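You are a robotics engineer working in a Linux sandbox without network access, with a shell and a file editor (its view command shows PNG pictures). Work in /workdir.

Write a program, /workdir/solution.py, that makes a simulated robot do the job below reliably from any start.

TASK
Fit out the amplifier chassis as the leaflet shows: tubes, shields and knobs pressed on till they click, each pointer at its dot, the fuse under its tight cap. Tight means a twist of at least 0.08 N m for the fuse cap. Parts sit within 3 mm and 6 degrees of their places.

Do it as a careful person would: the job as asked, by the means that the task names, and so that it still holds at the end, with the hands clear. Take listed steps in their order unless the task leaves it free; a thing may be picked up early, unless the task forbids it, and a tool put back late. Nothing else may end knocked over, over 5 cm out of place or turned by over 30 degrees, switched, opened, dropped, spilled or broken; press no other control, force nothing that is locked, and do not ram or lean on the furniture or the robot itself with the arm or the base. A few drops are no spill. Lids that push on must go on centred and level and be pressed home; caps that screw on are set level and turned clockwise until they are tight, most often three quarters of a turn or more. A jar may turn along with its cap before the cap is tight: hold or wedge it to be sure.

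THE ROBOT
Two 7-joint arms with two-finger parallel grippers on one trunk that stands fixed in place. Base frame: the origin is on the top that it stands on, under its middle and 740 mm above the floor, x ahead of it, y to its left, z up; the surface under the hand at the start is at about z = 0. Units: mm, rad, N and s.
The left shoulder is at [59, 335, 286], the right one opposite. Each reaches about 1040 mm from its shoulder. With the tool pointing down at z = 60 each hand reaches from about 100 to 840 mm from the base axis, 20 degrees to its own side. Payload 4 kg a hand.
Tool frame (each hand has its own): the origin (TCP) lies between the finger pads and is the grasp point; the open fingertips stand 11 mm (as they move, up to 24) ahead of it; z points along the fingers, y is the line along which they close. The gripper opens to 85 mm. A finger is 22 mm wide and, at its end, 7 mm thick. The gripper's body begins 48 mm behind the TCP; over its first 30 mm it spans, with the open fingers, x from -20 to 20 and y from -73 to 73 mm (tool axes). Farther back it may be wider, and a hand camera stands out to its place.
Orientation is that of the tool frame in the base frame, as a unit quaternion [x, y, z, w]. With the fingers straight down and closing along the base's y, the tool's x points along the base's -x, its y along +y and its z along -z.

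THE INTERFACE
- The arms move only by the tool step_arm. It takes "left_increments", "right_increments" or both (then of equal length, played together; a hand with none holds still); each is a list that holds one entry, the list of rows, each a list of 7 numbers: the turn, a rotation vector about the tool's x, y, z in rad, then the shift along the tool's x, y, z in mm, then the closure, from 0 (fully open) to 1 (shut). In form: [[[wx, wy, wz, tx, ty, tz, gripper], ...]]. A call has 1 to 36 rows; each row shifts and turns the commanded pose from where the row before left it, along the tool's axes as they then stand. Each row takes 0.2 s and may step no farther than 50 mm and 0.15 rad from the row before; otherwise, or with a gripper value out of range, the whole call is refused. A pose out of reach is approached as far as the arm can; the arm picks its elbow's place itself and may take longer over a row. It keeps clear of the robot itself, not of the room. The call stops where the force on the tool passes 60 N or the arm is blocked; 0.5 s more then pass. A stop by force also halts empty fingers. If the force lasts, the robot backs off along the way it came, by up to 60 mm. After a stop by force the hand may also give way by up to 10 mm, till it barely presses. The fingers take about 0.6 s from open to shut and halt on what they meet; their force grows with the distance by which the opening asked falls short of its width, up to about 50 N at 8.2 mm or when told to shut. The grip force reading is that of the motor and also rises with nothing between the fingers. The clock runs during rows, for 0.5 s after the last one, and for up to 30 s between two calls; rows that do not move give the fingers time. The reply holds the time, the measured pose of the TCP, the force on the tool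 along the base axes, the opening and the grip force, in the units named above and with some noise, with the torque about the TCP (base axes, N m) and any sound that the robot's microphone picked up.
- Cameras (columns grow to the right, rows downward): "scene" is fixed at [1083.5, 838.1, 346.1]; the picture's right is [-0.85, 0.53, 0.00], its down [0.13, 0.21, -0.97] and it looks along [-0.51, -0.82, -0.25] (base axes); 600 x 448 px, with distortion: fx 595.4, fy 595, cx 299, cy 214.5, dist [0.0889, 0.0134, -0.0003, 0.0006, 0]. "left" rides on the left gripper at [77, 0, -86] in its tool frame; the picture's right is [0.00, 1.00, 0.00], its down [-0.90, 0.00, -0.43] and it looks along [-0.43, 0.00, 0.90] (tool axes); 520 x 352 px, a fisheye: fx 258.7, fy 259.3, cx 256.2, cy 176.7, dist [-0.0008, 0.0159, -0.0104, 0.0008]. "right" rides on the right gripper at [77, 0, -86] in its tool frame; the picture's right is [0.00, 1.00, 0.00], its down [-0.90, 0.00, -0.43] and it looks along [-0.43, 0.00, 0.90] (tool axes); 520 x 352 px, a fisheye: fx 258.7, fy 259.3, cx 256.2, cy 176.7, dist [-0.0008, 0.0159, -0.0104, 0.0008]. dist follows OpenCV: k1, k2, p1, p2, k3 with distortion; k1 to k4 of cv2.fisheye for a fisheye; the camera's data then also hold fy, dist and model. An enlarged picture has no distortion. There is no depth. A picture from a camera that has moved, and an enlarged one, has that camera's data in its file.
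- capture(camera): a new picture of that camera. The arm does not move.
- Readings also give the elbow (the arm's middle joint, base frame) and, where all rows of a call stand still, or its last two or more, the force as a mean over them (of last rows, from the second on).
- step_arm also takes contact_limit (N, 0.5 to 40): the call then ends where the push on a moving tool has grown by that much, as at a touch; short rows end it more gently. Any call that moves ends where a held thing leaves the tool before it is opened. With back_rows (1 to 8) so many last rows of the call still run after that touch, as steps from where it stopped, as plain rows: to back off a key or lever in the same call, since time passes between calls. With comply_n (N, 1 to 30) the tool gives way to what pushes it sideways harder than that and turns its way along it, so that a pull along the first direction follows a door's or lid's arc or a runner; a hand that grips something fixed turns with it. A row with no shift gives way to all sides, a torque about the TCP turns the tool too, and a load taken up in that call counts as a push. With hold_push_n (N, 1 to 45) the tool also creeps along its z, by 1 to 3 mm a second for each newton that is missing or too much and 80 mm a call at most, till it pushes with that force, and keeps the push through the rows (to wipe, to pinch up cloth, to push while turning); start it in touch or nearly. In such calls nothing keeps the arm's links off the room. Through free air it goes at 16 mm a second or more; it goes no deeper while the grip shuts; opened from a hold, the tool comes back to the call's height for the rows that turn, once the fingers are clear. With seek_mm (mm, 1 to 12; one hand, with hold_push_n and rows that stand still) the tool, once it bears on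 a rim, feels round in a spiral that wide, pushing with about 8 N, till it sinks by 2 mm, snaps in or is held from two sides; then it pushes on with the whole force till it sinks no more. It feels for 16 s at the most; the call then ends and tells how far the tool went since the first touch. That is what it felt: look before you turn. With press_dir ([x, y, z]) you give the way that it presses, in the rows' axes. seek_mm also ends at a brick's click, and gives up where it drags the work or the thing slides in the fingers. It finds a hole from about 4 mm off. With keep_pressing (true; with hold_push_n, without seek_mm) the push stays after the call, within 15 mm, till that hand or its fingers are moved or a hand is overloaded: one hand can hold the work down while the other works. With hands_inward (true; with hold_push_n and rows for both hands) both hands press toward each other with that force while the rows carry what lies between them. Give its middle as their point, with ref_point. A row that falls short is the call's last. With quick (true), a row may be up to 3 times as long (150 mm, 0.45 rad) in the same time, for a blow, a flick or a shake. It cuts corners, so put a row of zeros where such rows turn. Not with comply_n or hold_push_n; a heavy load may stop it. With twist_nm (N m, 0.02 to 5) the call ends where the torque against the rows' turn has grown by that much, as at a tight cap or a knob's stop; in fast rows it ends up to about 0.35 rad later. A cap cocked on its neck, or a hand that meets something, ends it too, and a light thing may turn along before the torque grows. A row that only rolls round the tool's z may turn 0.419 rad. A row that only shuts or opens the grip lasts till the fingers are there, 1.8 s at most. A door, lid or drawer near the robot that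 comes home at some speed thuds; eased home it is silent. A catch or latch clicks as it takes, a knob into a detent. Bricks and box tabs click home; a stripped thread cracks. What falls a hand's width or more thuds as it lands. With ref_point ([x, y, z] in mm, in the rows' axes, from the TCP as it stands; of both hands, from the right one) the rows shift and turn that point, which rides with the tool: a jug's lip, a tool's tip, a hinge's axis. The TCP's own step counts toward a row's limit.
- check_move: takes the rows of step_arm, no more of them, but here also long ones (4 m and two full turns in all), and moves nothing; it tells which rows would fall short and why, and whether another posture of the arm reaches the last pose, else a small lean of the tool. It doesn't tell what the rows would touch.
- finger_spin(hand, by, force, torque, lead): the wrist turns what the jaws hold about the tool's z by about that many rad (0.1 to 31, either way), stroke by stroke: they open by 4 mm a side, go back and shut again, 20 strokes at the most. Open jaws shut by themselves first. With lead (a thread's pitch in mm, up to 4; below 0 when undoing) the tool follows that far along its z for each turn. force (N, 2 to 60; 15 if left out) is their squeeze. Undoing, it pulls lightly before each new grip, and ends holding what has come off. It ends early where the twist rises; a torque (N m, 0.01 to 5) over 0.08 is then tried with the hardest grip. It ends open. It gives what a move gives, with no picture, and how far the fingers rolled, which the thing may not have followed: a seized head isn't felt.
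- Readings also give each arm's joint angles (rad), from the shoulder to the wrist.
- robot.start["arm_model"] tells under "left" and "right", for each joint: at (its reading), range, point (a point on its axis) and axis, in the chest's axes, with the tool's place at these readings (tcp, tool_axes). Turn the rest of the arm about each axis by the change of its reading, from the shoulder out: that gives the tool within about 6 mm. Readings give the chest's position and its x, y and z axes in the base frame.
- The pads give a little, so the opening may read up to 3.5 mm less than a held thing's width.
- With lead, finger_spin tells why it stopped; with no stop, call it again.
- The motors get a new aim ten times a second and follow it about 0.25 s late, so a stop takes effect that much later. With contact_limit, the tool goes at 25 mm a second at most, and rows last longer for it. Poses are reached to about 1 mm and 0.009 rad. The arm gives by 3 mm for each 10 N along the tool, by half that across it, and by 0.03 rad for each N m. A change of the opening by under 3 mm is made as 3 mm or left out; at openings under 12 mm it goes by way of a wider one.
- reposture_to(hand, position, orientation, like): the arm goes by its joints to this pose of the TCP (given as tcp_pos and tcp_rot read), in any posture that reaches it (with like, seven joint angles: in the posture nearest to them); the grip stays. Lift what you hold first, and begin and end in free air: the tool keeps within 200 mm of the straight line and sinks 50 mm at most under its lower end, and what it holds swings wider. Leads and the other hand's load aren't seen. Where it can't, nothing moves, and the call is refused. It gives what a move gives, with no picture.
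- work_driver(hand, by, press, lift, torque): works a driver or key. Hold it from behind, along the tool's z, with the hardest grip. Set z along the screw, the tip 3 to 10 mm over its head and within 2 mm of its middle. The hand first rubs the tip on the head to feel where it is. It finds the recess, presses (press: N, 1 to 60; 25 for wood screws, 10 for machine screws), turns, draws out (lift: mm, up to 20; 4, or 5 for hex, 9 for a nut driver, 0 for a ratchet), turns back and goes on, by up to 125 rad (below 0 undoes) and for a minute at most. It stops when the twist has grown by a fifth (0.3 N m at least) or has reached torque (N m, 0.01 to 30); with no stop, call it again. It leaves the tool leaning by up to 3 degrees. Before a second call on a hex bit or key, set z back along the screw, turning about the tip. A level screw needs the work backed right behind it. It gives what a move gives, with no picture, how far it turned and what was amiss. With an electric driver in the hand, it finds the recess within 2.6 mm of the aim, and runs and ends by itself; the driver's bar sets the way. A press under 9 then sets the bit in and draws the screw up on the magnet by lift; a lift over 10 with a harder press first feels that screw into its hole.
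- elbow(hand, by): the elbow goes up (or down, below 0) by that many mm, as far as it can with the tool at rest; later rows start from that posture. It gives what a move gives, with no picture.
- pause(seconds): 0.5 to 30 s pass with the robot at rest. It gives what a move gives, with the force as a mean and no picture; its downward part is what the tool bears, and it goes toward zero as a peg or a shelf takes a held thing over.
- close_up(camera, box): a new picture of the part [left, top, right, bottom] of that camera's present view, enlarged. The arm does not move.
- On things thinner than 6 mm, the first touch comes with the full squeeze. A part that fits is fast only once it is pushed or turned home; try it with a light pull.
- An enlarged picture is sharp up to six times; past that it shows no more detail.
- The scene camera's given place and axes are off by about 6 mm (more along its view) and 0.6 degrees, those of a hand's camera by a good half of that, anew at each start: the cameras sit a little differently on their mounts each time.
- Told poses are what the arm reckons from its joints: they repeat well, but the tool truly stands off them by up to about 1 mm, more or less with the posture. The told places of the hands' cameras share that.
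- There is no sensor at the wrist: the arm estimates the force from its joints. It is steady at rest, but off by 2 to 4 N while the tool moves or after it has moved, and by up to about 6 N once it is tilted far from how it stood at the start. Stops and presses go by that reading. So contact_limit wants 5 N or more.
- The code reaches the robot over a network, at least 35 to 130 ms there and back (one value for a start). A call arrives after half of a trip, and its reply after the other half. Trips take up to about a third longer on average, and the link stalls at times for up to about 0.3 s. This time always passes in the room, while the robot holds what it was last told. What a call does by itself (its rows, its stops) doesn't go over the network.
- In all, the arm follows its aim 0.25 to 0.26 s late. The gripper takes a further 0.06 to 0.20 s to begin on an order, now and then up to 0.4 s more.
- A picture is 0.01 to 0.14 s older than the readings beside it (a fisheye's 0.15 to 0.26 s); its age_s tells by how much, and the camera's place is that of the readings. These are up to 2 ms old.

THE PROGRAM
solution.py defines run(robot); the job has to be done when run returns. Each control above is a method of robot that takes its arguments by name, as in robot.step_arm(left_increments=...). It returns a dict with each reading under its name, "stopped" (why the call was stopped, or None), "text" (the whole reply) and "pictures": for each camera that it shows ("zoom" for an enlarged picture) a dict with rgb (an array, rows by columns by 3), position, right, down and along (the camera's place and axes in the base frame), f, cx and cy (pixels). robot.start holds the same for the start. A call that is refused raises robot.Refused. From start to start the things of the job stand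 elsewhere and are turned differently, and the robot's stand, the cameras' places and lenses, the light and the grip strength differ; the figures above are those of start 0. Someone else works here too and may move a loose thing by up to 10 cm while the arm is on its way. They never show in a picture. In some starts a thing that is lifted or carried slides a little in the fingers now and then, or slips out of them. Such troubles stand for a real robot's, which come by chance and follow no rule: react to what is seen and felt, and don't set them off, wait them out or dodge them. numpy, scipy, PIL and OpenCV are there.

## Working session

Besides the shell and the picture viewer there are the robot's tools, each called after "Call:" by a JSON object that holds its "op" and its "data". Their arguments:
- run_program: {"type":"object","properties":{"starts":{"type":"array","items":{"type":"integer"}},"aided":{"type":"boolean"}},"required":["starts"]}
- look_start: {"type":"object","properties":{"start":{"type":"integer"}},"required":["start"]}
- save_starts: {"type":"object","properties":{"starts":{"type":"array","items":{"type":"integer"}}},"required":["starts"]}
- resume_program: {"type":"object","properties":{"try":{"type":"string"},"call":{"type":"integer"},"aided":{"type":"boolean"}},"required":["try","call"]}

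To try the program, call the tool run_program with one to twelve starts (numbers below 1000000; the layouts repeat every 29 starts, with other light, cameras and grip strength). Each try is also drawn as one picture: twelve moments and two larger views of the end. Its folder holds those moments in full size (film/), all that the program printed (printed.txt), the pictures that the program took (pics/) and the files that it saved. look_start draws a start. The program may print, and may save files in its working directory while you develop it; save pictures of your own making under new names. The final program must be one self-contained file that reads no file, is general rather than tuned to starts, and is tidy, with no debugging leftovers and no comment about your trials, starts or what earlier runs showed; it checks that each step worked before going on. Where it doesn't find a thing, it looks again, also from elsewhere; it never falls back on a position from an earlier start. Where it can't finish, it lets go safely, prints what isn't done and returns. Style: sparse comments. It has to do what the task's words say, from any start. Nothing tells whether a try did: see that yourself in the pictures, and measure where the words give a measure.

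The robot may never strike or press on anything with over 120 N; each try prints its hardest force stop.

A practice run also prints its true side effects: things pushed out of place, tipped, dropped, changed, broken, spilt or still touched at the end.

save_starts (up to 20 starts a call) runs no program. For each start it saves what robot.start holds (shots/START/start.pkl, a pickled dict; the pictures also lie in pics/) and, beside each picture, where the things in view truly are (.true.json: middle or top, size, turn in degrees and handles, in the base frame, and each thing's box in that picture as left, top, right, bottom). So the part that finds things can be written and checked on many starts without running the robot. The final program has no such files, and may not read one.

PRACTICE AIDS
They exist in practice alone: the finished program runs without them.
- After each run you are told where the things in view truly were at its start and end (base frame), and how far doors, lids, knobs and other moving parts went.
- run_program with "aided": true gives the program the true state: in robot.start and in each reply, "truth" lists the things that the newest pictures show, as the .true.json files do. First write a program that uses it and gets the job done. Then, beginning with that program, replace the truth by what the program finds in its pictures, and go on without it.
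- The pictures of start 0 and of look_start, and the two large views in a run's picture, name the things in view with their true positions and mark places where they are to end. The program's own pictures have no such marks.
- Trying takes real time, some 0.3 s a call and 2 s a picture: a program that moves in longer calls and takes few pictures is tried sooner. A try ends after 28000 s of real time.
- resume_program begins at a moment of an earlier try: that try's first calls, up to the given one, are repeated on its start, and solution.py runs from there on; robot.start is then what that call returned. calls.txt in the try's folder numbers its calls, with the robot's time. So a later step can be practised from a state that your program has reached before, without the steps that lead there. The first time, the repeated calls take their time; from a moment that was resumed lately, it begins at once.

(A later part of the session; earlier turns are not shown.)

```bash
cd /workdir; cat src/10_geometry* src/20_arm* src/30_view*
```

```text
"""Fits out the tube amplifier chassis. Lengths in mm, angles in degrees unless named rad."""
import copy
import itertools
from dataclasses import dataclass, replace
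from functools import cache, cached_property, partial

import cv2
import numpy as np
from scipy import ndimage
from scipy.optimize import least_squares
from scipy.spatial.transform import Rotation

UP = np.array([0., 0., 1.])


class Trouble(Exception):
    """A step did not work out."""


class Refusal(Trouble):
    """The robot would not carry out a call."""


# ---------------------------------------------------------------- geometry

def vec(*values):
    return np.array(values, float)


def norm(v):
    return np.sqrt(np.einsum('...i,...i', v, v))


def unit(v):
    return v / np.maximum(norm(v), 1e-9)[..., None]


def wrap(angle, period=360):
    return (angle + period / 2) % period - period / 2


def turn(axis, angle):
    return Rotation.from_rotvec(np.radians(angle)[..., None] * np.eye(3)['xyz'.index(axis)]).as_matrix()


def heading(v):
    return np.degrees(np.arctan2(v[..., 1], v[..., 0]))


def toward(angle):
    return turn('z', angle)[..., 0]


def lean(azimuth, tilt):
    """Tool axes: fingers down, leaning toward the azimuth; the camera is on top for tilt > 0."""
    return turn('z', azimuth) @ turn('y', -np.asarray(tilt)) @ np.diag([1., -1., -1.])


def grid(*axes):
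    return np.stack(np.meshgrid(*axes, indexing='ij'), -1).reshape(-1, len(axes)).astype(float)


@dataclass
class Pose:
    """One frame, or a stack of them."""
    p: np.ndarray
    R: np.ndarray

    def __matmul__(self, other):
        return Pose(self.p + (self.R @ other.p[..., None])[..., 0], self.R @ other.R)

    def __getitem__(self, index):
        return Pose(self.p[index], self.R[index])

    def __add__(self, shift):
        return Pose(self.p + shift, self.R)

    def __sub__(self, shift):
        return Pose(self.p - shift, self.R)

    def inverse(self):
        back = np.swapaxes(self.R, -1, -2)
        return Pose(-(back @ self.p[..., None])[..., 0], back)

    def apply(self, points):
        return points @ np.swapaxes(self.R, -1, -2) + self.p[..., None, :]

    def at(self, x, y, z):
        return self.p + self.R @ vec(x, y, z)

    @property
    def z(self):
        return self.R[..., 2]

    @property
    def yaw(self):
        return heading(self.R[..., 0])


def placed(x, y, yaw=0., z=0.):
    return Pose(vec(x, y, z), turn('z', yaw))


class Box:
    def __init__(self, frame, xs, ys, zs):
        low, high = np.sort(vec(xs, ys, zs)).T
        self.frame = Pose(frame.at(*(low + high) / 2), frame.R)
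        self.half = (high - low) / 2

    def outside(self, local):
        return np.abs(local) - self.half[:, None]

    def distance(self, points):
        d = self.outside(self.frame.R.T @ (points - self.frame.p).reshape(-1, 3).T)
        return (np.sqrt((np.maximum(d, 0) ** 2).sum(0)) + np.minimum(d.max(0), 0)).reshape(points.shape[:-1])

    def grown(self, margin):
        bigger = copy.copy(self)
        bigger.half = self.half + margin
        return bigger

    def corners(self):
        return self.frame.apply(grid(*[(-h, h) for h in self.half]))


class Rod(Box):
    def __init__(self, frame, radius, zs):
        super().__init__(frame, (-radius, radius), (-radius, radius), zs)

    def outside(self, local):
        return np.array([np.hypot(*local[:2]), np.abs(local[2])]) - self.half[1:, None]


def clearance(centres, radii, solids, cap=20.):
    """Least distance, up to cap, of each set of balls (..., M, 3) from the solids; the bench may be nearer."""
    height = centres[..., 2] - radii
    least = np.minimum(np.minimum(4 * (height - 1.5), height + 7), cap)
    sets = centres.reshape(-1, *centres.shape[-2:])
    low, high = sets.min(0, initial=1e9), sets.max(0, initial=-1e9)
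    for solid in solids:
        extent = np.abs(solid.frame.R) @ solid.half
        near = norm(np.maximum(np.maximum(low - solid.frame.p, solid.frame.p - high) - extent, 0)) < radii + cap
        if near.any():
            least[..., near] = np.minimum(least[..., near], solid.distance(centres[..., near, :]) - radii[near])
    return least.min(-1)


# ---------------------------------------------------------------- arms

UPPER_ARM, FOREARM, HAND_LENGTH, REACH = 421., 314.4, 309.5, 728.
OPEN = 85.


def fingertip(gap):
    """How far the fingertips stand ahead of the TCP."""
    return np.sqrt(57.5 ** 2 - (gap / 2 - 5.7) ** 2) - 33


@cache
def hand_balls(gap):
    """Centres and radii of balls that cover the hand, in tool axes."""
    h, tip = gap / 2, fingertip(gap)
    finger = [(x, h + 3.5, tip - z, 3.5) for x in (-8.3, 0, 8.3) for z in (2.7, 10, 18, 26, 34)]
    finger += [(x, h + 9, tip - z, 4.5) for x in (-4, 4) for z in (10, 20, 30)]
    finger += [(x, h + y, tip - z, 9) for x in (-10, 10) for y, z in ((8, 45), (23, 50))]
    for a in (1 / 3, 2 / 3, 1):
        finger += [(x, (1 - a) * (h + 23) + a * (50 + 0.3 * h), (1 - a) * (tip - 50) - a * (58 + 0.6 * h), 12)
                   for x in (-7, 7)]
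        finger += [(x, (1 - a) * (h + 8) + a * 15, (1 - a) * (tip - 45) - a * 75, 11) for x in (-11, 11)]
    finger += [(0, 20, -85, 26), (60, 30, -155, 26)]
    balls = finger + [(x, -y, z, r) for x, y, z, r in finger]
    balls += [(0, 0, -66, 20), (82, 0, -97, 23), (52, 0, -114, 12), (60, 0, -155, 26)]
    balls += [(x, 0, -112, 30) for x in (-14, 14)] + [(0, 0, -z, 46) for z in (135, 170, 205, 240)]
    balls += [(0, 0, -275, 55), (0, 0, -HAND_LENGTH, 65)]
    balls = np.array(balls)
    return balls[:, :3], balls[:, 3]


class Arm:
    def __init__(self, rig, side):
        self.rig, self.side = rig, side
        start = rig.robot.start
        model, chest = start['arm_model'][side], vec(*start['chest position'])
        self.zero, self.limits = vec(*model['at']), np.abs(model['range'])[:, 1]
        self.points, self.axes = model['point'] + chest, unit(np.array(model['axis']))
        self.tool = Pose(model['tcp'] + chest, Rotation.from_matrix(np.transpose(model['tool_axes'])).as_matrix())
        self.shoulder = vec(*self.points[0, :2], self.points[1, 2])
        self.aim, self.opening = self.pose, OPEN
        self.fisheye = start['pictures'][side]
        self.mount = self.pose.inverse() @ told_pose(self.fisheye)
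        self.mount_error, self.bench_colour, self.shunned = np.zeros(6), None, []

    def reading(self, name):
        return np.array(self.rig.reply[f'{self.side}_{name}'], float)

    @property
    def pose(self):
        return Pose(self.reading('tcp_pos'), Rotation.from_quat(self.reading('tcp_rot')).as_matrix())

    @property
    def gap(self):
        return float(self.reading('finger_gap'))

    @property
    def camera(self):
        return self.mount @ nudge(self.mount_error)

    def azimuth(self, point):
        return heading(point - self.shoulder)

    def forward(self, q):
        """Tool pose, joint points and joint axes at the joint angles q (..., 7) in rad."""
        frame, points, axes = Pose(np.zeros(3), np.eye(3)), [], []
        for point, axis, angle in zip(self.points, self.axes, np.moveaxis(q - self.zero, -1, 0)):
            R = Rotation.from_rotvec(angle[..., None] * axis).as_matrix()
            frame = frame @ Pose(point - R @ point, R)
            points.append(frame.at(*point))
            axes.append(frame.R @ axis)
        return frame @ self.tool, np.stack(points, -2), np.stack(axes, -2)

    def outline(self, tool):
        """Wrist, raised elbow and spare reach for tool poses."""
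        wrist = tool.p - HAND_LENGTH * tool.z
        span, along = norm(wrist - self.shoulder), unit(wrist - self.shoulder)
        cos = np.clip((UPPER_ARM ** 2 + span ** 2 - FOREARM ** 2) / (2 * UPPER_ARM * span), -1, 1)[..., None]
        elbow = self.shoulder + UPPER_ARM * (cos * along + np.sqrt(1 - cos ** 2) * unit(UP - along * along[..., 2:]))
        bend = np.arccos(np.clip((unit(wrist - elbow) * tool.z).sum(-1), -1, 1))
        return wrist, elbow, np.min([REACH - span, span - 320, 300 * (self.limits[5] - 0.12 - bend), 200 * (bend - 0.25)], 0)

    def guess(self, tool):
        wrist, elbow, _ = self.outline(tool)
        upper, q = unit(elbow - self.shoulder), np.zeros(7)
        q[0] = np.radians(self.azimuth(wrist)) * self.axes[0, 2]
        q[1] = np.arctan2(upper @ toward(self.azimuth(wrist)), upper[2])
        q[3] = max(np.arccos(np.clip(upper @ unit(wrist - elbow), -1, 1)), 0.3)
        straight, _, axes = self.forward(q)
        F = np.c_[np.cross(axes[5], axes[4]), axes[5], axes[4]]
        M = F.T @ tool.R @ straight.R.T @ F
        sign = 1 if M[0, 2] > -0.2 * abs(M[1, 2]) else -1
        q[4:] = (np.arctan2(sign * M[1, 2], sign * M[0, 2]), sign * np.arccos(np.clip(M[2, 2], -1, 1)),
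                 np.arctan2(sign * M[2, 1], -sign * M[2, 0]) * np.sign(axes[6] @ axes[4]))
        return q

    def solve(self, tool, spare=0.35, near=None):
        """Joint angles for a tool pose with the elbow high and the wrist off its stops, or None."""
        wrist, _, slack = self.outline(tool)
        if slack < 0:
            return None
        q, along = self.guess(tool) if near is None else near, unit(wrist - self.shoulder)
        for swivel in (0, 20, -20, 35, -35):
            normal = Rotation.from_rotvec(np.radians(swivel) * along).apply(unit(np.cross(UP, along)))
            found = self.converge(q, tool, normal)
            if found is not None and (self.limits - np.abs(found) > [0.2, 0.1, 0.2, 0.1, 0.3, 0.1, spare]).all() \
                    and abs(found[5]) > 0.25 and found[3] > 0.2:
                return found
        return None

    def converge(self, q, tool, normal):
        for _ in range(25):
            now, points, axes = self.forward(q)
            error = np.r_[(tool.p - now.p) / 300, Rotation.from_matrix(tool.R @ now.R.T).as_rotvec(),
                          (points[1] - points[3]) @ normal / 300]
            if norm(error) < 1e-3:
                return wrap(q, 2 * np.pi)
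            J = np.r_[np.cross(axes, now.p - points).T / 300, axes.T,
                      [np.cross(axes, points[3] - points) @ normal / 300 * (np.arange(7) < 3)]]
            step = np.linalg.solve(J.T @ J + 1e-5 * np.eye(7), J.T @ error)
            q = q + step / max(1, np.abs(step).max() / 0.4)
        return None

    def room(self, tool, gap, solids, load=None, joints=None):
        """Clearance of hand, forearm and load (balls in tool axes) at the tool poses."""
        centres, radii = hand_balls(gap)
        if load is not None:
            centres, radii = np.r_[centres, load[0]], np.r_[radii, load[1]]
        wrist, elbow = joints or self.outline(tool)[:2]
        forearm = wrist[..., None, :] + np.linspace(0.15, 1, 7)[:, None] * (elbow - wrist)[..., None, :]
        return clearance(np.concatenate([tool.apply(centres), forearm], -2), np.r_[radii, [65] * 7], solids)

    def follow(self, poses, still=0, **options):
        """Sends the aim through the poses; True if it got to the end."""
        rows, closure = [], float(np.clip(1 - self.opening / OPEN, 0, 1))
        for pose in poses:
            step = self.aim.inverse() @ pose
            rows.append([*Rotation.from_matrix(step.R).as_rotvec().tolist(), *step.p.tolist(), closure])
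            self.aim = pose
        rows += [[0.] * 6 + [closure]] * still
        for first in range(0, len(rows), 36):
            reply = self.rig.call('step_arm', **{f'{self.side}_increments': [rows[first:first + 36]]}, **options)
            if reply['stopped'] or 'as far as the arm can' in reply['text']:
                self.aim = self.pose
                return False
        return True

    def move(self, goal, step=20., still=0, **options):
        start = self.aim
        swing = Rotation.from_matrix(start.R.T @ goal.R).as_rotvec()
        count = int(max(norm(goal.p - start.p) / step, norm(swing) / 0.12)) + 1
        return self.follow([Pose(start.p + a * (goal.p - start.p), start.R @ Rotation.from_rotvec(a * swing).as_matrix())
                            for a in np.arange(1, count + 1) / count], still, **options)

    def settle(self, goal, tolerance=0.4):
        """Moves to the goal and takes up what the joints fall short."""
        self.move(goal, 15, still=1)
        for _ in range(4):
            miss = goal.p - self.pose.p
            if norm(miss[:2]) < tolerance and abs(miss[2]) < 2 * tolerance:
                break
            self.move(self.aim + 0.7 * miss.clip(-3, 3), still=1)

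    def press(self, limit):
        """Presses straight down ever harder till it clicks, then eases off; True if it clicked."""
        heard, rest = len(self.rig.sounds), self.reading('contact_force')
        for _ in range(12):
            force = self.reading('contact_force') - rest
            if self.rig.clicked(heard) or force[2] > limit:
                break
            self.move(self.aim + force * [0.2, 0.2, 0] - 4.5 * UP, 2.5, still=1)
        self.move(Pose(self.pose.p, self.aim.R), 4, still=1)
        return self.rig.clicked(heard)

    def feel_for_hole(self, width):
        """Feels round on a rim; True if the load sank in or is held from all sides, else it is lifted clear."""
        heard, start = len(self.rig.sounds), self.pose.p
        self.follow([], still=3, hold_push_n=12, seek_mm=width, press_dir=(-UP @ self.aim.R).tolist())
        if 'sank' in self.rig.reply['text'] or self.rig.clicked(heard):
            return True
        self.reposture(self.pose, self.reading('joint angles'))
        return norm((self.pose.p - start)[:2]) < 1.5 or not self.rise(15)

    def rise(self, height):
        """Goes straight up, as far as the reach allows; False if something holds the hand down."""
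        steps, start = np.arange(1., height + 1), self.pose.p[2]
        tools = Pose(self.aim.p + steps[:, None] * UP, np.tile(self.aim.R, (len(steps), 1, 1)))
        goal = self.aim + np.cumprod(self.outline(tools)[2] > -3).sum() * UP
        return any(self.move(goal, 5, still=1, contact_limit=12) for _ in range(2)) or self.pose.p[2] > start + 4

    def grip(self, gap):
        self.opening = gap
        self.follow([], still=1)
        return self.gap

    def room_at(self, q, solids, load):
        tool, points, _ = self.forward(q)
        return self.room(tool, round(self.gap), solids, load, (points[..., 5, :], points[..., 3, :]))

    def swing_is_clear(self, a, b, solids, load):
        q = np.linspace(a, b, int(np.abs(b - a).max() / 0.03) + 3)
        room = self.room_at(q, solids, load)
        leaving, arriving = (room[end] - 2 + 60 * np.abs(q - q[end]).max(1) for end in (0, -1))
        return (room >= np.minimum(np.minimum(leaving, arriving), 18)).all()

    def ladder(self, foot, solids, load):
        """Postures ever higher over a posture, each shifted toward room and reach."""
        tool, rungs, gap = self.forward(foot)[0], [], round(self.gap)
        asides = np.r_[[(0, 0, 0)], *(share * toward(np.arange(0, 360, 30.)) for share in (0.4, 0.9))]
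        for height in (20, 30, 40, 50, 60, 70, 80, 80):
< truncated lines 358-375 >
...y + [unreached.pop(index)])
                    if ways[-1][-1] is stops[-1]:
                        return ways[-1]
        return None

    def route(self, goal, solids, load=None, detours=0):
        """Postures that lead to the goal over whatever is in the way, or None."""
        start, end = self.reading('joint angles'), self.solve(goal, 0.2)
        if end is None or self.room_at(end, solids, load) < -1:
            return None
        if self.swing_is_clear(start, end, solids, load):
            return [start, end]
        up, down = ([q, *self.ladder(q, solids, load)] for q in (start, end))
        for rungs in (up, down):
            rungs += [rungs[-1] - raised * np.eye(7)[1] for raised in (0.15, 0.35)]
        way, stops, chance = self.link(up + down[::-1], solids, load), np.array(up + down), np.random.default_rng(0)
        for spread in (0.08, 0.16, 0.3)[:detours]:
            if not way:
                others = chance.choice(stops, 120) + spread * chance.normal(size=(120, 7)) * [1, 1, 0.3, 1, 1, 1, 1]
                usable = (np.abs(others) < self.limits - 0.15).all(1) & (np.abs(others[:, [3, 5]]) > 0.25).all(1)
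                way = self.link(up + [*others[usable & (self.room_at(others, solids, load) > 4)][:50]] + down[::-1], solids, load)
        return way

    def travel(self, goal, solids, load=None, route=None):
        route = route or self.route(goal, solids, load, 3)
        if not route:
            self.shunned.append(goal)
            raise Trouble('no free way for the arm')
        for leg in zip(route, route[1:]):
            self.swing(*leg, goal if leg[1] is route[-1] else None)
        self.follow([], still=1)

    def swing(self, a, b, goal=None):
        way = self.forward(np.linspace(a, b, 21))[0]
        bulge = norm(way.p - np.linspace(way.p[0], way.p[-1], 21)).max()
        if bulge < 150 and way.p[:, 2].min() > way.p[[0, -1], 2].min() - 35:
            try:
                return self.reposture(goal or way[-1], b)
            except Refusal:
                if np.abs(b - a).max() < 0.3:
                    raise
        self.swing(a, (a + b) / 2)
        self.swing((a + b) / 2, b, goal)

    def reposture(self, goal, like):
        reply = self.rig.call('reposture_to', hand=self.side, position=goal.p.tolist(),
                              orientation=Rotation.from_matrix(goal.R).as_quat().tolist(), like=like.tolist())
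        if reply['stopped'] or norm(self.pose.p - goal.p) > 5:
            self.aim = self.pose
            raise Trouble('the arm was held up on its way')
        self.aim = goal

    def look(self, centre=None, radius=None):
        """A picture from this hand: all of it, or enlarged to a ball round the centre."""
        if centre is None:
            return View(self.rig.call('capture', camera=self.side)['pictures'][self.side], self)
        eye = self.pose @ self.camera
        rim = centre + radius * vec((1, 0, 0), (-1, 0, 0), (0, 1, 0), (0, -1, 0)) @ eye.R.T
        pixels = project(self.fisheye, eye, rim)
        size = self.fisheye['rgb'].shape[1::-1]
        low = np.clip(pixels.min(0), 0, np.subtract(size, 40))
        box = np.r_[low, np.clip(pixels.max(0), low + 40, size)]
        return View(self.rig.call('close_up', camera=self.side, box=box.round().astype(int).tolist())['pictures']['zoom'],
                    self)


class Rig:
    """The robot, its latest readings and what it has heard."""

    def __init__(self, robot):
        self.robot, self.reply, self.sounds = robot, robot.start, []
        self.arms = [Arm(self, 'left'), Arm(self, 'right')]

    def call(self, name, **arguments):
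        try:
            reply = getattr(self.robot, name)(**arguments)
        except self.robot.Refused as refusal:
            raise Refusal(f'{name} was refused: {refusal}') from None
        if 'left_tcp_pos' in reply:
            self.reply = reply
        self.sounds += [line for line in reply['text'].splitlines() if line.startswith('heard')]
        return reply

    def clicked(self, since):
        return any('snap' in sound or 'click' in sound for sound in self.sounds[since:])
# ---------------------------------------------------------------- pictures

def told_pose(picture):
    R = np.c_[picture['right'], picture['down'], picture['along']]
    return Pose(vec(*picture['position']), Rotation.from_matrix(R).as_matrix())


def nudge(error):
    """A small displacement: three shifts, then three turns in degrees."""
    return Pose(error[:3], Rotation.from_rotvec(np.radians(error[3:])).as_matrix())


def project(lens, eye, points):
    local = (points - eye.p) @ eye.R
    flat, depth = local[..., :2], local[..., 2:]
    if lens.get('model') == 'fisheye':
        angle = np.arctan2(norm(flat)[..., None], depth)
        flat = unit(flat) * angle * np.polyval([*lens['dist'][::-1], 1], np.minimum(angle, 1.3) ** 2)
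    else:
        flat = flat / np.maximum(depth, 1)
    return flat * [lens['f'], lens.get('fy', lens['f'])] + [lens['cx'], lens['cy']]


def sample(image, pixels):
    pixels = np.clip(pixels, -1e4, 1e4).astype(np.float32)
    return cv2.remap(image, pixels[..., 0], pixels[..., 1], cv2.INTER_LINEAR, borderMode=cv2.BORDER_REPLICATE)


def in_sight(origin, points, solids):
    """Which points no solid's box hides from the origin."""
    seen, ways = np.ones(points.shape[:-1], bool), unit(points - origin)
    for solid in solids:
        toward_it = solid.frame.p - origin
        if toward_it @ toward_it - (ways @ toward_it).max(initial=0) ** 2 > solid.half @ solid.half:
            continue
        eye, ray = -toward_it @ solid.frame.R, (points - origin) @ solid.frame.R + 1e-9
        a, b = (-solid.half - eye) / ray, (solid.half - eye) / ray
        enter, leave = np.minimum(a, b).max(-1), np.maximum(a, b).min(-1)
        seen &= (enter > leave) | (enter > 0.999) | (leave < 0)
    return seen


class View:
    def __init__(self, picture, arm):
        self.lens, self.arm, self.told = picture, arm, told_pose(picture)
        self.image = cv2.GaussianBlur(picture['rgb'].astype(np.float32), (0, 0), 0.6)
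        self.free = np.ones(self.image.shape[:2], np.uint8)
        self.free[[0, 1, -2, -1]] = self.free[:, [0, 1, -2, -1]] = 0
        self.mask_fingers(arm.gap)

    @property
    def eye(self):
        return self.told @ nudge(self.arm.mount_error)

    @property
    def tool(self):
        return self.told @ self.arm.mount.inverse()

    @cached_property
    def colours(self):
        """The picture's opponent colours less the bench's."""
        colours = opponents(self.image)
        seen = cv2.blur(colours, (5, 5))[self.free > 0][::5]
        bench = self.arm.bench_colour
        for width in (0.05, 0.04, 0.03):
            near = (np.abs(seen - bench) < [1.5, width, 3 * width]).all(1)
            if near.mean() > 0.04:
                bench = np.median(seen[near], 0)
        return colours - bench.astype(np.float32)

    @cached_property
    def likeness(self):
        """For each named colour, how like it each pixel is, from 0 to 1."""
        light, red, blue = cv2.split(cv2.GaussianBlur(self.colours, (0, 0), 1.1))
        tint = red + 0.25 * blue
        glare = tint + 0.1 * blue + 0.25 * np.maximum(light - 0.15, 0)
        grey = band(tint, 0.02, 0.065, 0.16, 0.21) * band(blue, -0.27, -0.18, 0.2, 0.3)
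        warm = np.maximum(band(red, 0.04, 0.08, 0.17, 0.22), band(self.image[..., 0], 236, 248, 256, 257) * (red < 0.17))
        return dict(bench=band(glare, -0.06, -0.025, 0.025, 0.06) * band(blue, -0.2, -0.12, 0.16, 0.24),
                    paper=band(glare, 0.025, 0.06, 0.2, 0.28) * band(blue, -0.28, -0.18, 0.18, 0.28),
                    wood=band(red, 0.1, 0.16, 0.34, 0.42) * band(blue, -0.7, -0.55, -0.28, -0.18),
                    metal=grey, black=grey * np.clip(0.5 - 1.3 * light, 0.3, 1),
                    cream=warm * band(blue + red / 2, -0.235, -0.175, -0.05, -0.005) * np.clip(1 + 2 * light, 0, 1),
                    brown=band(red, 0.25, 0.38, 0.62, 0.8) * np.clip(0.3 - 3 * light, 0, 1),
                    red=band(red, 0.3, 0.5, 2, 3) * band(blue, -0.65, -0.52, 0, 0.1),
                    blue=band(red, -2, -1, -0.3, -0.15) * band(blue, 0.3, 0.5, 2, 3))

    def project(self, points):
        return project(self.lens, self.eye, points)

    def pick(self, image, points):
        return sample(image, self.project(points).reshape(len(points), -1, 2)).reshape(points.shape[:-1] + image.shape[2:])

    def mask_fingers(self, gap):
        h, tip, slack = gap / 2, fingertip(gap), 1 if self.arm.mount_error.any() else 6
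        blocks = [(11, h, h + 8, tip, tip - 38), (8, h, h + 14, tip - 5, tip - 38), (20, h - 2, h + 36, tip - 36, -75),
                  (20, 0, h, -47, -75)]
        for (x, near, far, front, back), side in itertools.product(blocks, (-1, 1)):
            corners = grid(np.linspace(-x - slack, x + slack, 3), side * np.linspace(near - slack, far + slack, 3),
                           np.linspace(back, front + slack, 3))
            outline = cv2.convexHull(self.project(self.tool.apply(corners)).round().astype(np.int32))
            cv2.fillConvexPoly(self.free, outline, 0)

    def shows(self, points, solids=()):
        """Which points are in the picture with nothing in front of them."""
        pixels = self.project(points).round().astype(int)
        rows, columns = self.free.shape
        seen = self.free[pixels[..., 1].clip(0, rows - 1), pixels[..., 0].clip(0, columns - 1)] > 0
        return seen & in_sight(self.eye.p, points, solids)

    def find_edges(self, points, outward, tangents, tints, reach):
        """Looks across model edges for the strongest step; a tint is the colour step outward, or zero for any.

        Returns the strengths, the pixels found and the picture's directions across the edges.
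        """
        pixels = self.project(points)
        along = unit(self.project(points + 0.1 * tangents) - pixels)
        across = along[:, ::-1] * [1, -1]
        across *= np.sign(((self.project(points + 0.1 * outward) - pixels) * across).sum(1) + 1e-12)[:, None]
        span = np.maximum(reach * self.lens['f'] / norm(points - self.eye.p), 2)
        count = 2 * int(min(span.max(), 30)) + 5
        offsets = span[:, None] * np.linspace(-1, 1, count)
        line = pixels[:, None] + offsets[..., None] * across[:, None]
        profile = sum(sample(self.image, line + shift * along[:, None]) for shift in (-1, 0, 1)) / 3
        pitch = offsets[:, 1] - offsets[:, 0]
        step = np.gradient(profile, axis=1) / (pitch[:, None, None] * (profile.mean((1, 2), keepdims=True) + 25))
        strength = np.where(tints.any(1)[:, None], np.einsum('nkc,nc->nk', step, unit(tints)), norm(step))
        best, rows = strength[:, 1:-1].argmax(1) + 1, np.arange(len(points))
        before, peak, after = (strength[rows, best + k] for k in (-1, 0, 1))
        fine = np.clip(0.5 * (after - before) / np.maximum(2 * peak - before - after, 1e-6), -1, 1)
        found = pixels + (offsets[rows, best] + fine * pitch)[:, None] * across
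        return np.where(peak >= np.maximum(before, after), peak, 0), found, across


class Sheet:
    """A level raster over the bench: rows run along x, columns along y."""

    def __init__(self, xs, ys, pitch):
        self.pitch, self.origin = pitch, vec(xs[0], ys[0])
        self.xy = np.stack(np.meshgrid(np.arange(*xs, pitch), np.arange(*ys, pitch), indexing='ij'), -1)

    def points(self, z):
        return np.dstack([self.xy, np.full(self.xy.shape[:2], z)])

    def cell(self, points):
        index = ((points[..., :2] - self.origin) / self.pitch).round().astype(int)
        return tuple(np.moveaxis(index.clip(0, np.subtract(self.xy.shape[:2], 1)), -1, 0))


def band(values, a, b, c, d):
    """Rises from 0 at a to 1 at b, and falls from c to d."""
    return np.clip(np.minimum((values - a) / (b - a), (d - values) / (d - c)), 0, 1)


def opponents(rgb):
    """Log brightness, red against green, blue against yellow."""
    r, g, b = np.moveaxis(np.log(np.asarray(rgb, np.float32) + 12), -1, 0)
    return np.stack([(r + g + b) / 3, r - g, b - (r + g) / 2], -1)


def match_edges(view, frame, edges, reach, solids):
    """Those of a thing's level edge points that were found, their pixels and the directions across them."""
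    local, outward, tints = edges
    points, outward = frame.apply(local), outward @ frame.R.T
    strength, pixels, across = view.find_edges(points, outward, np.cross(UP, outward), tints, reach)
    seen = view.shows(points + UP, solids)
    good = seen & (strength > 0.035)
    return local[good], pixels[good], across[good], seen.sum()


def fit_edges(view, frame, edges, solids=(), reaches=(4, 2.5, 1.2, 0.8)):
    """The thing's frame as this view shows it, and the share of its visible edges that agree."""
    for reach in reaches:
        local, pixels, across, seen = match_edges(view, frame, edges, reach, solids)
        if len(local) < 30:
            return frame, 0.
        scale = norm(frame.apply(local) - view.eye.p) / view.lens['f']

        def moved(v):
            return frame @ placed(v[0], v[1], v[3], v[2])

        def misses(v):
            miss = ((view.project(moved(v).apply(local)) - pixels) * across).sum(1) * scale
            return np.r_[miss, 0.15 * moved(v).p[2], 0.02 * v]

        fit = least_squares(misses, np.zeros(4), loss='cauchy', f_scale=reach / 4)
        frame = moved(fit.x)
    return frame, (np.abs(fit.fun[:-5]) < 0.5).sum() / seen


def edge_model(circles, lines):
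    """Points, outward directions and colour steps of level circles and straight edges."""
    edges = []
    for places, radius, z, tint in circles:
        ways = toward(np.arange(0, 360, 15 if radius > 5 else 22.5))
        edges += [(vec(*place, z) + radius * way, way, tint) for place in places for way in ways]
    for middle, way, half, tint in lines:
        edges += [(middle + s * np.cross(UP, way), way, tint) for s in np.linspace(-half, half, int(half / 4))]
    return [np.array(column, float) for column in zip(*edges)]


def best_match(image, draw, radius, sheet, yaws, method=cv2.TM_CCOEFF_NORMED):
    """Score and pose of the best match of a pattern; draw(x, y) gives its channels and where it counts."""
    steps = np.arange(-int(radius / sheet.pitch), int(radius / sheet.pitch) + 1) * sheet.pitch
    x, y = np.meshgrid(steps, steps, indexing='ij')
    border = len(steps) // 2
    image = cv2.copyMakeBorder(image.astype(np.float32), *[border] * 4, cv2.BORDER_REPLICATE)
    best = (-1, None)
    for yaw in yaws:
        c, s, _ = toward(yaw)
        pattern, mask = draw(c * x + s * y, c * y - s * x)
        score = cv2.matchTemplate(image, pattern.astype(np.float32), method, mask=mask.astype(np.uint8))
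        score[~(np.abs(score) <= 1)] = -1
        cell = np.unravel_index(score.argmax(), score.shape)
        if score[cell] > best[0]:
            best = (score[cell], placed(*sheet.xy[cell], yaw))
    return best
```

```bash
cd /workdir; sed -n 208,232p src/20_arm.py; cat src/40_chassis.py src/45_parts.py
```

```text
        tool, rungs, gap = self.forward(foot)[0], [], round(self.gap)
        asides = np.r_[[(0, 0, 0)], *(share * toward(np.arange(0, 360, 30.)) for share in (0.4, 0.9))]
        for height in (20, 30, 40, 50, 60, 70, 80, 80):
            if tool.p[2] > 420:
                break
            tools = Pose(tool.p + height * (UP + asides), np.tile(tool.R, (len(asides), 1, 1)))
            merit = np.minimum(self.room(tools, gap, solids, load), self.outline(tools)[2]) - 3 * norm(asides)
            for index in np.argsort(-merit)[:6]:
                if (q := self.solve(tools[index], 0.2, (rungs or [foot])[-1])) is not None:
                    rungs += [q] * bool(self.room_at(q, solids, load) > 1)
                    break
            tool = tools[index if q is not None else merit.argmax()]
        return rungs

    def link(self, stops, solids, load):
        """Few clear swings from the first of the postures to the last by way of the others, or None."""
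        ways, unreached = [stops[:1]], stops[1:]
        for way in ways:
            for index in reversed(range(len(unreached))):
                if self.swing_is_clear(way[-1], unreached[index], solids, load):
                    ways.append(way + [unreached.pop(index)])
                    if ways[-1][-1] is stops[-1]:
                        return ways[-1]
        return None

# ---------------------------------------------------------------- the chassis
# Its frame: origin on the bench under the middle of the row of small sockets, x toward the knobs.

DECK = 54.
OCTALS = [(-58, -60), (-58, 0), (-58, 60)]
NOVALS = [(0, -30), (0, 30), (0, 90)]
SHAFTS = [(56, -90), (56, -30), (56, 30), (56, 90)]
DOTS = [(32.5, y) for _, y in SHAFTS]
HOLDER = (10, -125)
BRIGHTER, DARKER, REDDER = (1, 1, 1), (-1, -1, -1), (1, -0.5, -0.5)

CHASSIS_EDGES = edge_model(
    [(DOTS, 3.5, DECK, DARKER), (SHAFTS[:1], 17.5, DECK, np.negative(REDDER)), (SHAFTS[1:3], 17.5, DECK, (0, 1, 1)),
     (SHAFTS[3:], 17.5, DECK, DARKER), (OCTALS, 10, 65.6, BRIGHTER), (NOVALS, 6.65, 63.4, (1, 0.4, 0.1))],
    [(vec(57 + 30.93 * side, 0, DECK), (side, 0, 0), 168, BRIGHTER) for side in (-1, 1)]
    + [(vec(57, 173.8 * side, DECK), (0, side, 0), 26, BRIGHTER) for side in (-1, 1)])


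def chassis_solids(frame):
    solids = [Box(frame, (-96, 95), (-180, 180), (0, DECK))]
    for side in (-1, 1):
        solids += [Box(frame, (-70, -42), (95 * side, 168 * side), (0, 115)),
                   Box(frame, (-86, -24), (104 * side, 155 * side), (0, 111))]
    for places, radius, top in ((OCTALS, 18, 66), (NOVALS, 11.5, 63.5), (SHAFTS, 3.2, 70.5), ([HOLDER], 11, 75)):
        solids += [Rod(frame @ placed(*place), radius, (DECK - 1, top)) for place in places]
    return solids


def draw_chassis(x, y):
    rgb = np.full(x.shape + (3,), (120, 120, 90))
    rgb[(np.abs(x) < 95) & (np.abs(y) < 180)] = (165, 140, 105)
    rgb[(np.abs(x - 57) < 31) & (np.abs(y) < 174)] = (85, 90, 80)
    rgb[(np.abs(x + 56) < 28) & (np.abs(np.abs(y) - 132) < 34)] = (60, 48, 38)
    dark = (50, 38, 28)
    for places, radius, colour in ((OCTALS, 18, (220, 195, 150)), (OCTALS, 10, dark), (NOVALS, 11.5, (150, 85, 42)),
                                   (NOVALS, 6.5, dark), (SHAFTS[:1], 17.5, (190, 60, 40)), (SHAFTS[1:3], 17.5, (75, 60, 48)),
                                   (SHAFTS[3:], 17.5, (220, 180, 115)), ([HOLDER], 11, dark)):
        for a, b in places:
            rgb[np.hypot(x - a, y - b) < radius] = colour
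    return cv2.GaussianBlur(opponents(rgb) * [1, 2, 2], (0, 0), 0.8), (np.abs(x) < 102) & (np.abs(y) < 186)


def spot_chassis(view):
    sheet = Sheet((400, 900), (view.eye.p[1] - 520, view.eye.p[1] + 520), 5)
    score, rough = best_match(opponents(view.pick(view.image, sheet.points(DECK + 4))) * [1, 2, 2], draw_chassis, 215, sheet,
                              range(0, 360, 8))
    sheet = Sheet(rough.p[0] + vec(-230, 230), rough.p[1] + vec(-230, 230), 2.5)
    return best_match(opponents(view.pick(view.image, sheet.points(DECK + 4))) * [1, 2, 2], draw_chassis, 215, sheet,
                      rough.yaw + np.arange(-6, 6.1, 1.5))


def calibrate(arm, views, frame, solids):
    """Finds how the hand's camera sits on its mount from views of the chassis; returns the chassis frame."""
    matches = []
    for view in views:
        seen, share = fit_edges(view, frame, CHASSIS_EDGES, solids, (9, 6, 4, 2.5, 1.2))
        if share > 0.45:
            matches.append((view, *match_edges(view, seen, CHASSIS_EDGES, 1, solids)[:3]))
    if len(matches) < 3:
        raise Trouble('too few clear views of the chassis')

    def misses(v):
        chassis, shifts = frame @ placed(*v[6:9]), v[9:].reshape(-1, 3)
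        terms = [0.3 * v[:3] / 4, 0.3 * v[3:6] / 0.4, 0.3 * shifts.ravel() / 0.4]
        for (view, local, pixels, across), shift in zip(matches, shifts):
            eye = view.told @ nudge(v[:6]) + shift
            miss = ((project(view.lens, eye, chassis.apply(local)) - pixels) * across).sum(1)
            terms.append(0.3 * np.arcsinh(miss / 0.3) / 3)
        return np.concatenate(terms)

    fit = least_squares(misses, np.r_[arm.mount_error, np.zeros(3 + 3 * len(matches))])
    arm.mount_error = fit.x[:6]
    return frame @ placed(*fit.x[6:9])


# ---------------------------------------------------------------- the loose parts
# A part's frame: origin under its foot, z along its axis, x along the pointer.


@dataclass(frozen=True, eq=False)
class Kind:
    name: str
    hull: tuple
    skin: tuple
    waist: tuple
    droop: float = 0.

    @property
    def length(self):
        return self.hull[-1][1]

    @property
    def radius(self):
        return max(r for _, _, r in self.hull)

    def middle_height(self, tilt):
        return self.radius if tilt == 90 else self.length / 2

    @cache
    def probes(self, pitch):
        """Points over the opaque skin, the same just clear of the hull, normals scaled by area, and colours."""
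        probes = []
        for (z0, r0, _), (z1, r1, colour) in zip(self.skin, self.skin[1:]):
            rings = int(np.hypot(z1 - z0, r1 - r0) / pitch + 1) if colour else 0
            for a in (np.arange(rings) + 0.5) / max(rings, 1):
                r, z = r0 + a * (r1 - r0), z0 + a * (z1 - z0)
                count = max(int(2 * np.pi * r / pitch + 1), 6)
                hull = max(radius for low, high, radius in self.hull if low <= z <= high)
                for way in toward((np.arange(count) + a * rings / 2) * 360 / count):
                    normal = ((z1 - z0) * way - (r1 - r0) * UP) * 2 * np.pi * r / (rings * count)
                    beside = z * UP + (r if z0 == z1 else hull) * way + 3.5 * unit(normal)
                    probes.append((z * UP + r * way, beside, normal, colour))
        return [np.array(column) for column in zip(*probes)]


def octal(name, length, base):
    return Kind(name, ((0, 10, 10), (10, 32, 16.5), (32, length - 9, 15), (length - 9, length, 11)),
                ((0, 0, None), (0, 9, 'metal'), (10, 9, 'metal'), (10, 16.5, base), (32, 16.5, base), (32, 9, base), (41, 9, None),
                 (length - 17, 9, 'black'), (length - 10, 13, None), (length - 1, 8, 'metal'), (length - 1, 0, 'metal')),
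                (35, length - 9, 30), 2.)


def knob(colour):
    return Kind(f'{colour} knob', ((0, 4, 14), (4, 19, 12)),
                ((0, 3.2, None), (0, 14, colour), (3.5, 14, colour), (4, 11.7, colour), (19, 11, colour), (19, 0, colour)),
                (6, 19, 23), 6.)


RECTIFIER, POWER = octal('rectifier tube', 76, 'brown'), octal('power tube', 88, 'black')
PREAMP = Kind('preamp tube', ((0, 7, 6.5), (7, 48, 11), (48, 55, 8)),
              ((0, 0, None), (0, 6, 'metal'), (6, 6, 'metal'), (13, 6.5, None), (39, 6.5, 'black'), (41.5, 9.5, None),
               (51, 6.5, 'metal'), (51, 0, 'metal')), (8, 48, 22))
SHIELD = Kind('tube shield', ((0, 63, 15),),
              ((0, 12, None), (0, 15, 'blue'), (9, 15, 'blue'), (9, 13.5, 'blue'), (60, 13.5, 'blue'), (63, 11, 'blue'), (63, 6, 'blue')),
              (0, 62, 30))
FUSE = Kind('fuse', ((0, 32, 3.2),), ((0, 3, None), (32, 3, 'metal'), (32, 0, 'metal')), (0, 32, 6))
CAP = Kind('fuse cap', ((0, 24, 13),), ((0, 7.5, None), (0, 13, 'black'), (24, 13, 'black'), (24, 0, 'black')), (0, 24, 26))
KNOBS = RED, BLACK, CREAM = knob('red'), knob('black'), knob('cream')


def agreement(views, kind, poses, pitch, solids=None):
    """How much more its colours show inside the part's outline than outside, at each pose; and its area.

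    With solids, the poses lie close together and what is hidden at the first is left out.
    """
    points, beside, normals, colours = kind.probes(pitch)
    sums, whole = np.zeros((2, 2, len(poses.p))), 0
    for view in views:
        eyes = poses.inverse().apply(view.eye.p[None])
        facing = (unit(eyes - points) * unit(normals)).sum(-1)
        whole = np.maximum(whole, np.maximum(facing, 0) @ norm(normals))
        for total, spots, weights in zip(sums, (points, beside), (facing, 1 - 3 * np.abs(facing))):
            used = weights.max(0) > 0
            if solids is not None:
                used &= view.shows(poses[0].apply(spots), solids)
            if used.any():
                weights = np.maximum(weights[:, used], 0) * norm(normals[used])
                pixels = view.project(poses.apply(spots[used]))
                like = np.zeros(weights.shape)
                for colour in set(colours[used]):
                    like[:, colours[used] == colour] = sample(view.likeness[colour], pixels[:, colours[used] == colour])
                weights *= sample(view.free, pixels)
                total += [(weights * like).sum(1), weights.sum(1)]
    inside, outside = sums[:, 0] / (sums[:, 1] + 10)
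    return (inside - outside) * np.minimum(sums[0, 1] / (0.7 * whole), 1), whole


def resting(kind, spots, tilt, floor=0.):
    """Poses of a part with its middle over the spots (x, y, yaw): upright, lying or upside down at tilt 0, 90, 180."""
    R = turn('z', spots[:, 2]) @ turn('y', tilt + kind.droop * (tilt == 90))
    middles = np.c_[spots[:, :2], np.full(len(spots), floor + kind.middle_height(tilt))]
    return Pose(middles - kind.length / 2 * R[..., 2], R)


@dataclass(eq=False)
class Part:
    kind: Kind
    pose: Pose
    score: float = 0.
    area: float = 0.
    certainty: float = 0.

    @property
    def tilt(self):
        return 90 - 90 * round(self.pose.z[2])

    @property
    def lying(self):
        return self.tilt == 90

    @property
    def middle(self):
        return self.pose.at(0, 0, self.kind.length / 2)

    @property
    def spot(self):
        return vec(*self.middle[:2], heading(self.pose.z))

    @property
    def floor(self):
        return self.middle[2] - self.kind.middle_height(self.tilt)

    @property
    def evidence(self):
        on_pins = self.kind.hull[0][2] < self.kind.radius and not self.lying and not 5 < self.floor < 15
        fallen = self.kind.length < 30 and self.tilt > 0
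        return (self.score - (0.42 if on_pins or fallen else 0.3)) * self.area

    @property
    def solids(self):
        return [Rod(self.pose, r, (z0, z1)) for z0, z1, r in self.kind.hull]

    @property
    def balls(self):
        count = int(self.kind.length / self.kind.radius) + 1
        heights = np.linspace(0.7 * self.kind.radius, self.kind.length - 0.7 * self.kind.radius, count)
        return self.pose.apply(heights[:, None] * UP), np.full(count, float(self.kind.radius))

    def overlaps(self, other):
        axis = self.pose.apply(np.linspace(5, self.kind.length - 5, 9)[:, None] * UP)
        return min(solid.distance(axis).min() for solid in other.solids) < 0.4 * self.kind.radius


def fit_part(views, kind, spot, tilt, solids, steps=(4, 2), floor=0.):
    """The part's best pose near the spot (x, y, yaw)."""
    for step in steps:
        moves = step * grid((0, -1, 1), (0, -1, 1), (0, -1.5, 1.5) if tilt == 90 else [0])
        for _ in range(4):
            poses = resting(kind, spot + moves, tilt, floor)
            scores, areas = agreement(views, kind, poses, 1 + 1.2 * step, solids)
            best = scores.argmax()
            spot = spot + moves[best]
            if best == 0 or scores[best] < 0.12:
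                break
        if scores[best] < 0.15:
            break
    return Part(kind, poses[best], scores[best], areas[best])


def spot_parts(views, kind, tilt, seeds, floor):
    """Spots (x, y, yaw) among the seeds at which a view seems to show such a part."""
    yaws = np.arange(0, 360 if tilt == 90 else 1, 15)
    spots = np.c_[np.repeat(seeds, len(yaws), 0), np.tile(yaws, len(seeds))]
    scores = np.concatenate([agreement(views, kind, resting(kind, some, tilt, floor), 10)[0]
                             for some in np.array_split(spots, len(spots) // 1000 + 1)])
    found = []
    while scores.max() > 0.17 and len(found) < 9:
        found.append(spots[scores.argmax()])
        scores[(norm(spots[:, :2] - found[-1][:2]) < 20) & (np.abs(wrap(spots[:, 2] - found[-1][2], 180)) < 40)] = 0
    return found


def edge_field(image, faint):
    """At each pixel, the doubled direction of its edge as a vector that is 1 long where the edge is clear."""
    dx, dy = np.gradient(cv2.GaussianBlur(image.astype(np.float32), (0, 0), 0.8).reshape(*image.shape[:2], -1), axis=(0, 1))
    field = np.stack([(dx * dx - dy * dy).sum(-1), 2 * (dx * dy).sum(-1)], -1)
    return field / ((dx * dx + dy * dy).sum(-1, keepdims=True) + faint ** 2)


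def traced(views, kind, point, tilt, floor):
    """A short part near the point, placed and scored by how well the edges in the views follow its outline."""
    level, yaws = floor + kind.middle_height(tilt), np.arange(0, 360 if tilt == 90 else 1, 6.)
    poses = resting(kind, np.c_[np.tile(point[:2], (len(yaws), 1)), yaws], tilt, floor)
    rings = poses.apply(np.concatenate([z * UP + r * toward(np.arange(0, 360, 10.)) for z, r, _ in kind.skin]))
    sheet, matches = Sheet(*(point[:2, None] + vec(-34, 34.1)), 0.5), np.zeros((len(yaws), 33, 33))
    for view in views:
        eye, points = view.eye.p, sheet.points(level)
        field = edge_field(view.pick(view.colours, points) * [1, 3, 1.5], 0.022) * view.pick(view.free, points)[..., None]
        flat = eye + (rings - eye) * (level - eye[2]) / (rings[..., 2:] - eye[2]) - point
        for match, pose, ring in zip(matches, poses, (32 * (flat[..., 1::-1] + 26)).astype(np.int32)):
            mask = np.zeros((105, 105), np.uint8)
            for first in range(0, len(ring) - 36, 36):
                cv2.fillConvexPoly(mask, cv2.convexHull(ring[first:first + 72]), 255, cv2.LINE_AA, 4)
            if unit(pose.p - eye) @ pose.z > 0.3:
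                cv2.fillConvexPoly(mask, ring[:36], 0, cv2.LINE_AA, 4)
            mask = cv2.erode(mask, np.ones((1, 1), np.uint8))
            outline = edge_field(mask, 90)
            fit = cv2.matchTemplate(field, outline, cv2.TM_CCORR) / norm(outline).sum()
            match += (fit + cv2.dilate(fit, np.ones((3, 3)))) / (2 * len(views))
    best, *cell = np.unravel_index(matches.argmax(), matches.shape)
    return Part(kind, poses[best] + 0.5 * vec(cell[0] - 16, cell[1] - 16, 0), matches.max())


def pointer(views, part):
    """The contrast and the heading of the stripe on a part's top."""
    angles, contrast, count = np.arange(0, 360, 4), 0, 0
    points = part.middle + part.kind.length / 2 * UP + toward(angles)[:, None] * np.arange(3., 9.)[:, None]
    for view in views:
        if view.shows(points).all():
            light = view.pick(view.colours[..., 0], points).mean(1)
            contrast, count = contrast + light - np.median(light), count + 1
    contrast = ndimage.gaussian_filter1d((-1 if part.kind is CREAM else 1) * (contrast + 0. * angles), 2, mode='wrap')
    return contrast.max() / max(count, 1), angles[contrast.argmax()]


def pointer_turn(views, knob):
    """By how much the stripe on a knob runs off the way that its pose says; 0 if no view shows it clearly."""
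    rs, xs, turns = np.arange(3, 7.6, 0.25), np.arange(-3.5, 3.51, 0.1), []
    points = knob.pose.apply(grid(rs, xs, [knob.kind.length])).reshape(len(rs), len(xs), 3)
    for view in views:
        light = view.pick(view.colours[..., 0], points) * (-1 if knob.kind is CREAM else 1)
        light -= np.percentile(light, 30, 1)[:, None]
        weights = np.maximum(light - 0.4 * light.max(1)[:, None], 1e-9)
        middles = weights @ xs / weights.sum(1)
        line = np.polyfit(rs, middles, 1)
        if light.max(1).min() > 0.15 and np.std(middles - np.polyval(line, rs)) < 0.1:
            turns.append(np.degrees(np.arctan(line[0])))
    return np.mean(turns) if turns else 0.


def strip(view, part, zs, xs):
    """Points over a part's outline: along its axis, and across it as the view sees it."""
    across = unit(np.cross(part.pose.z, view.eye.p - part.middle))
    return part.pose.apply(zs[:, None] * UP)[:, None] + xs[:, None] * across


def shield_rightness(view, part):
    """How much wider a lying shield looks at its foot than at its top."""
    zs = vec(3, 5, 7, 56, 58, 60)
    points = strip(view, part, zs, np.arange(-17.5, 17.6, 0.5))
    return view.pick(view.likeness['blue'], points).sum(1) @ np.sign(30 - zs) / 240


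def preamp_rightness(view, part):
    """How well a lying preamp tube shows its outline this way round, with striped pins at its foot."""
    zs, xs = np.arange(-12, 66.1, 0.5), np.arange(-12, 12.1, 0.5)
    points, slant = strip(view, part, zs, xs), abs(unit(view.eye.p - part.middle) @ part.pose.z)
    rings = [(z, 5.8, 0.7) for z in range(8)] + [(z, 6, 1) for z in range(15, 38)] + [(13, 9.5, 1), (39, 9.5, 1)] \
        + [(z, 9.7 - 0.32 * (z - 42), 1) for z in range(42, 51)]
    outline = np.max([cover * (np.hypot((zs[16:-16, None] - z) / (0.6 + slant * r), xs / r) < 1) for z, r, cover in rings], 0)
    match = cv2.matchTemplate(view.pick(view.likeness['metal'], points), outline.astype(np.float32), cv2.TM_CCOEFF_NORMED)
    pins = view.pick(view.colours[..., 0], points[match.argmax() + 10:][:9]).mean(0)
    stripes = np.median(np.abs(pins - ndimage.gaussian_filter1d(pins, 1.5))[np.abs(xs) <= 6])
    return match.max() + 0.04 * np.log(stripes + 0.004)


def power_rightness(view, part):
    """How much a lying power tube stands out from the ground where its opaque base should be."""
    points = strip(view, part, np.arange(15., 28, 2), vec(-20.5, -13.5, 13.5, 20.5))
    colours = view.pick(view.colours, points) * [1, 4, 1.5]
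    return norm(colours[:, ::3] - colours[:, 1:3]).mean()


def refine(views, part, solids):
    """Sets a part's pose as finely as close views allow."""
    rightness = part.lying and {SHIELD: shield_rightness, PREAMP: preamp_rightness, POWER: power_rightness}.get(part.kind)
    fits = [fit_part(views, part.kind, part.spot + [0, 0, flip], part.tilt, solids, (2, 1, 0.5), part.floor)
            for flip in (0, 180)[:1 + part.lying]]
    if rightness:
        zs, xs = np.arange(-10., part.kind.length + 11), part.kind.radius * vec(-1.2, 0, 1.2)
        whole = [view for view in views if view.shows(strip(view, part, zs, xs)).all()]
        part.certainty += sum(rightness(view, fits[0]) - rightness(view, fits[1]) for view in whole)
    part.pose, part.certainty = fits[-int(part.certainty < 0)].pose, abs(part.certainty)
    if part.kind in KNOBS and not part.tilt:
        part.pose = placed(*part.pose.p[:2], pointer(views, part)[1], part.pose.p[2])
        part.pose = part.pose @ placed(0, 0, pointer_turn(views, part))


def octal_kind(views, pose, solids):
    """Tells the two large tubes apart by the colour of the base."""
    ways = toward(np.arange(0, 360, 10.))
    points = pose.apply(np.concatenate([16.2 * ways + z * UP for z in (20, 26, 32)]))
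    normals, brown, total = np.tile(ways @ pose.R.T, (3, 1)), 0, 0
    for view in views:
        weights = np.maximum((unit(view.eye.p - points) * normals).sum(1) - 0.05, 0) * view.shows(points, solids)
        brown, total = brown + weights @ view.pick(view.likeness['brown'], points), total + weights.sum()
    return RECTIFIER if brown > 0.3 * total else POWER
```

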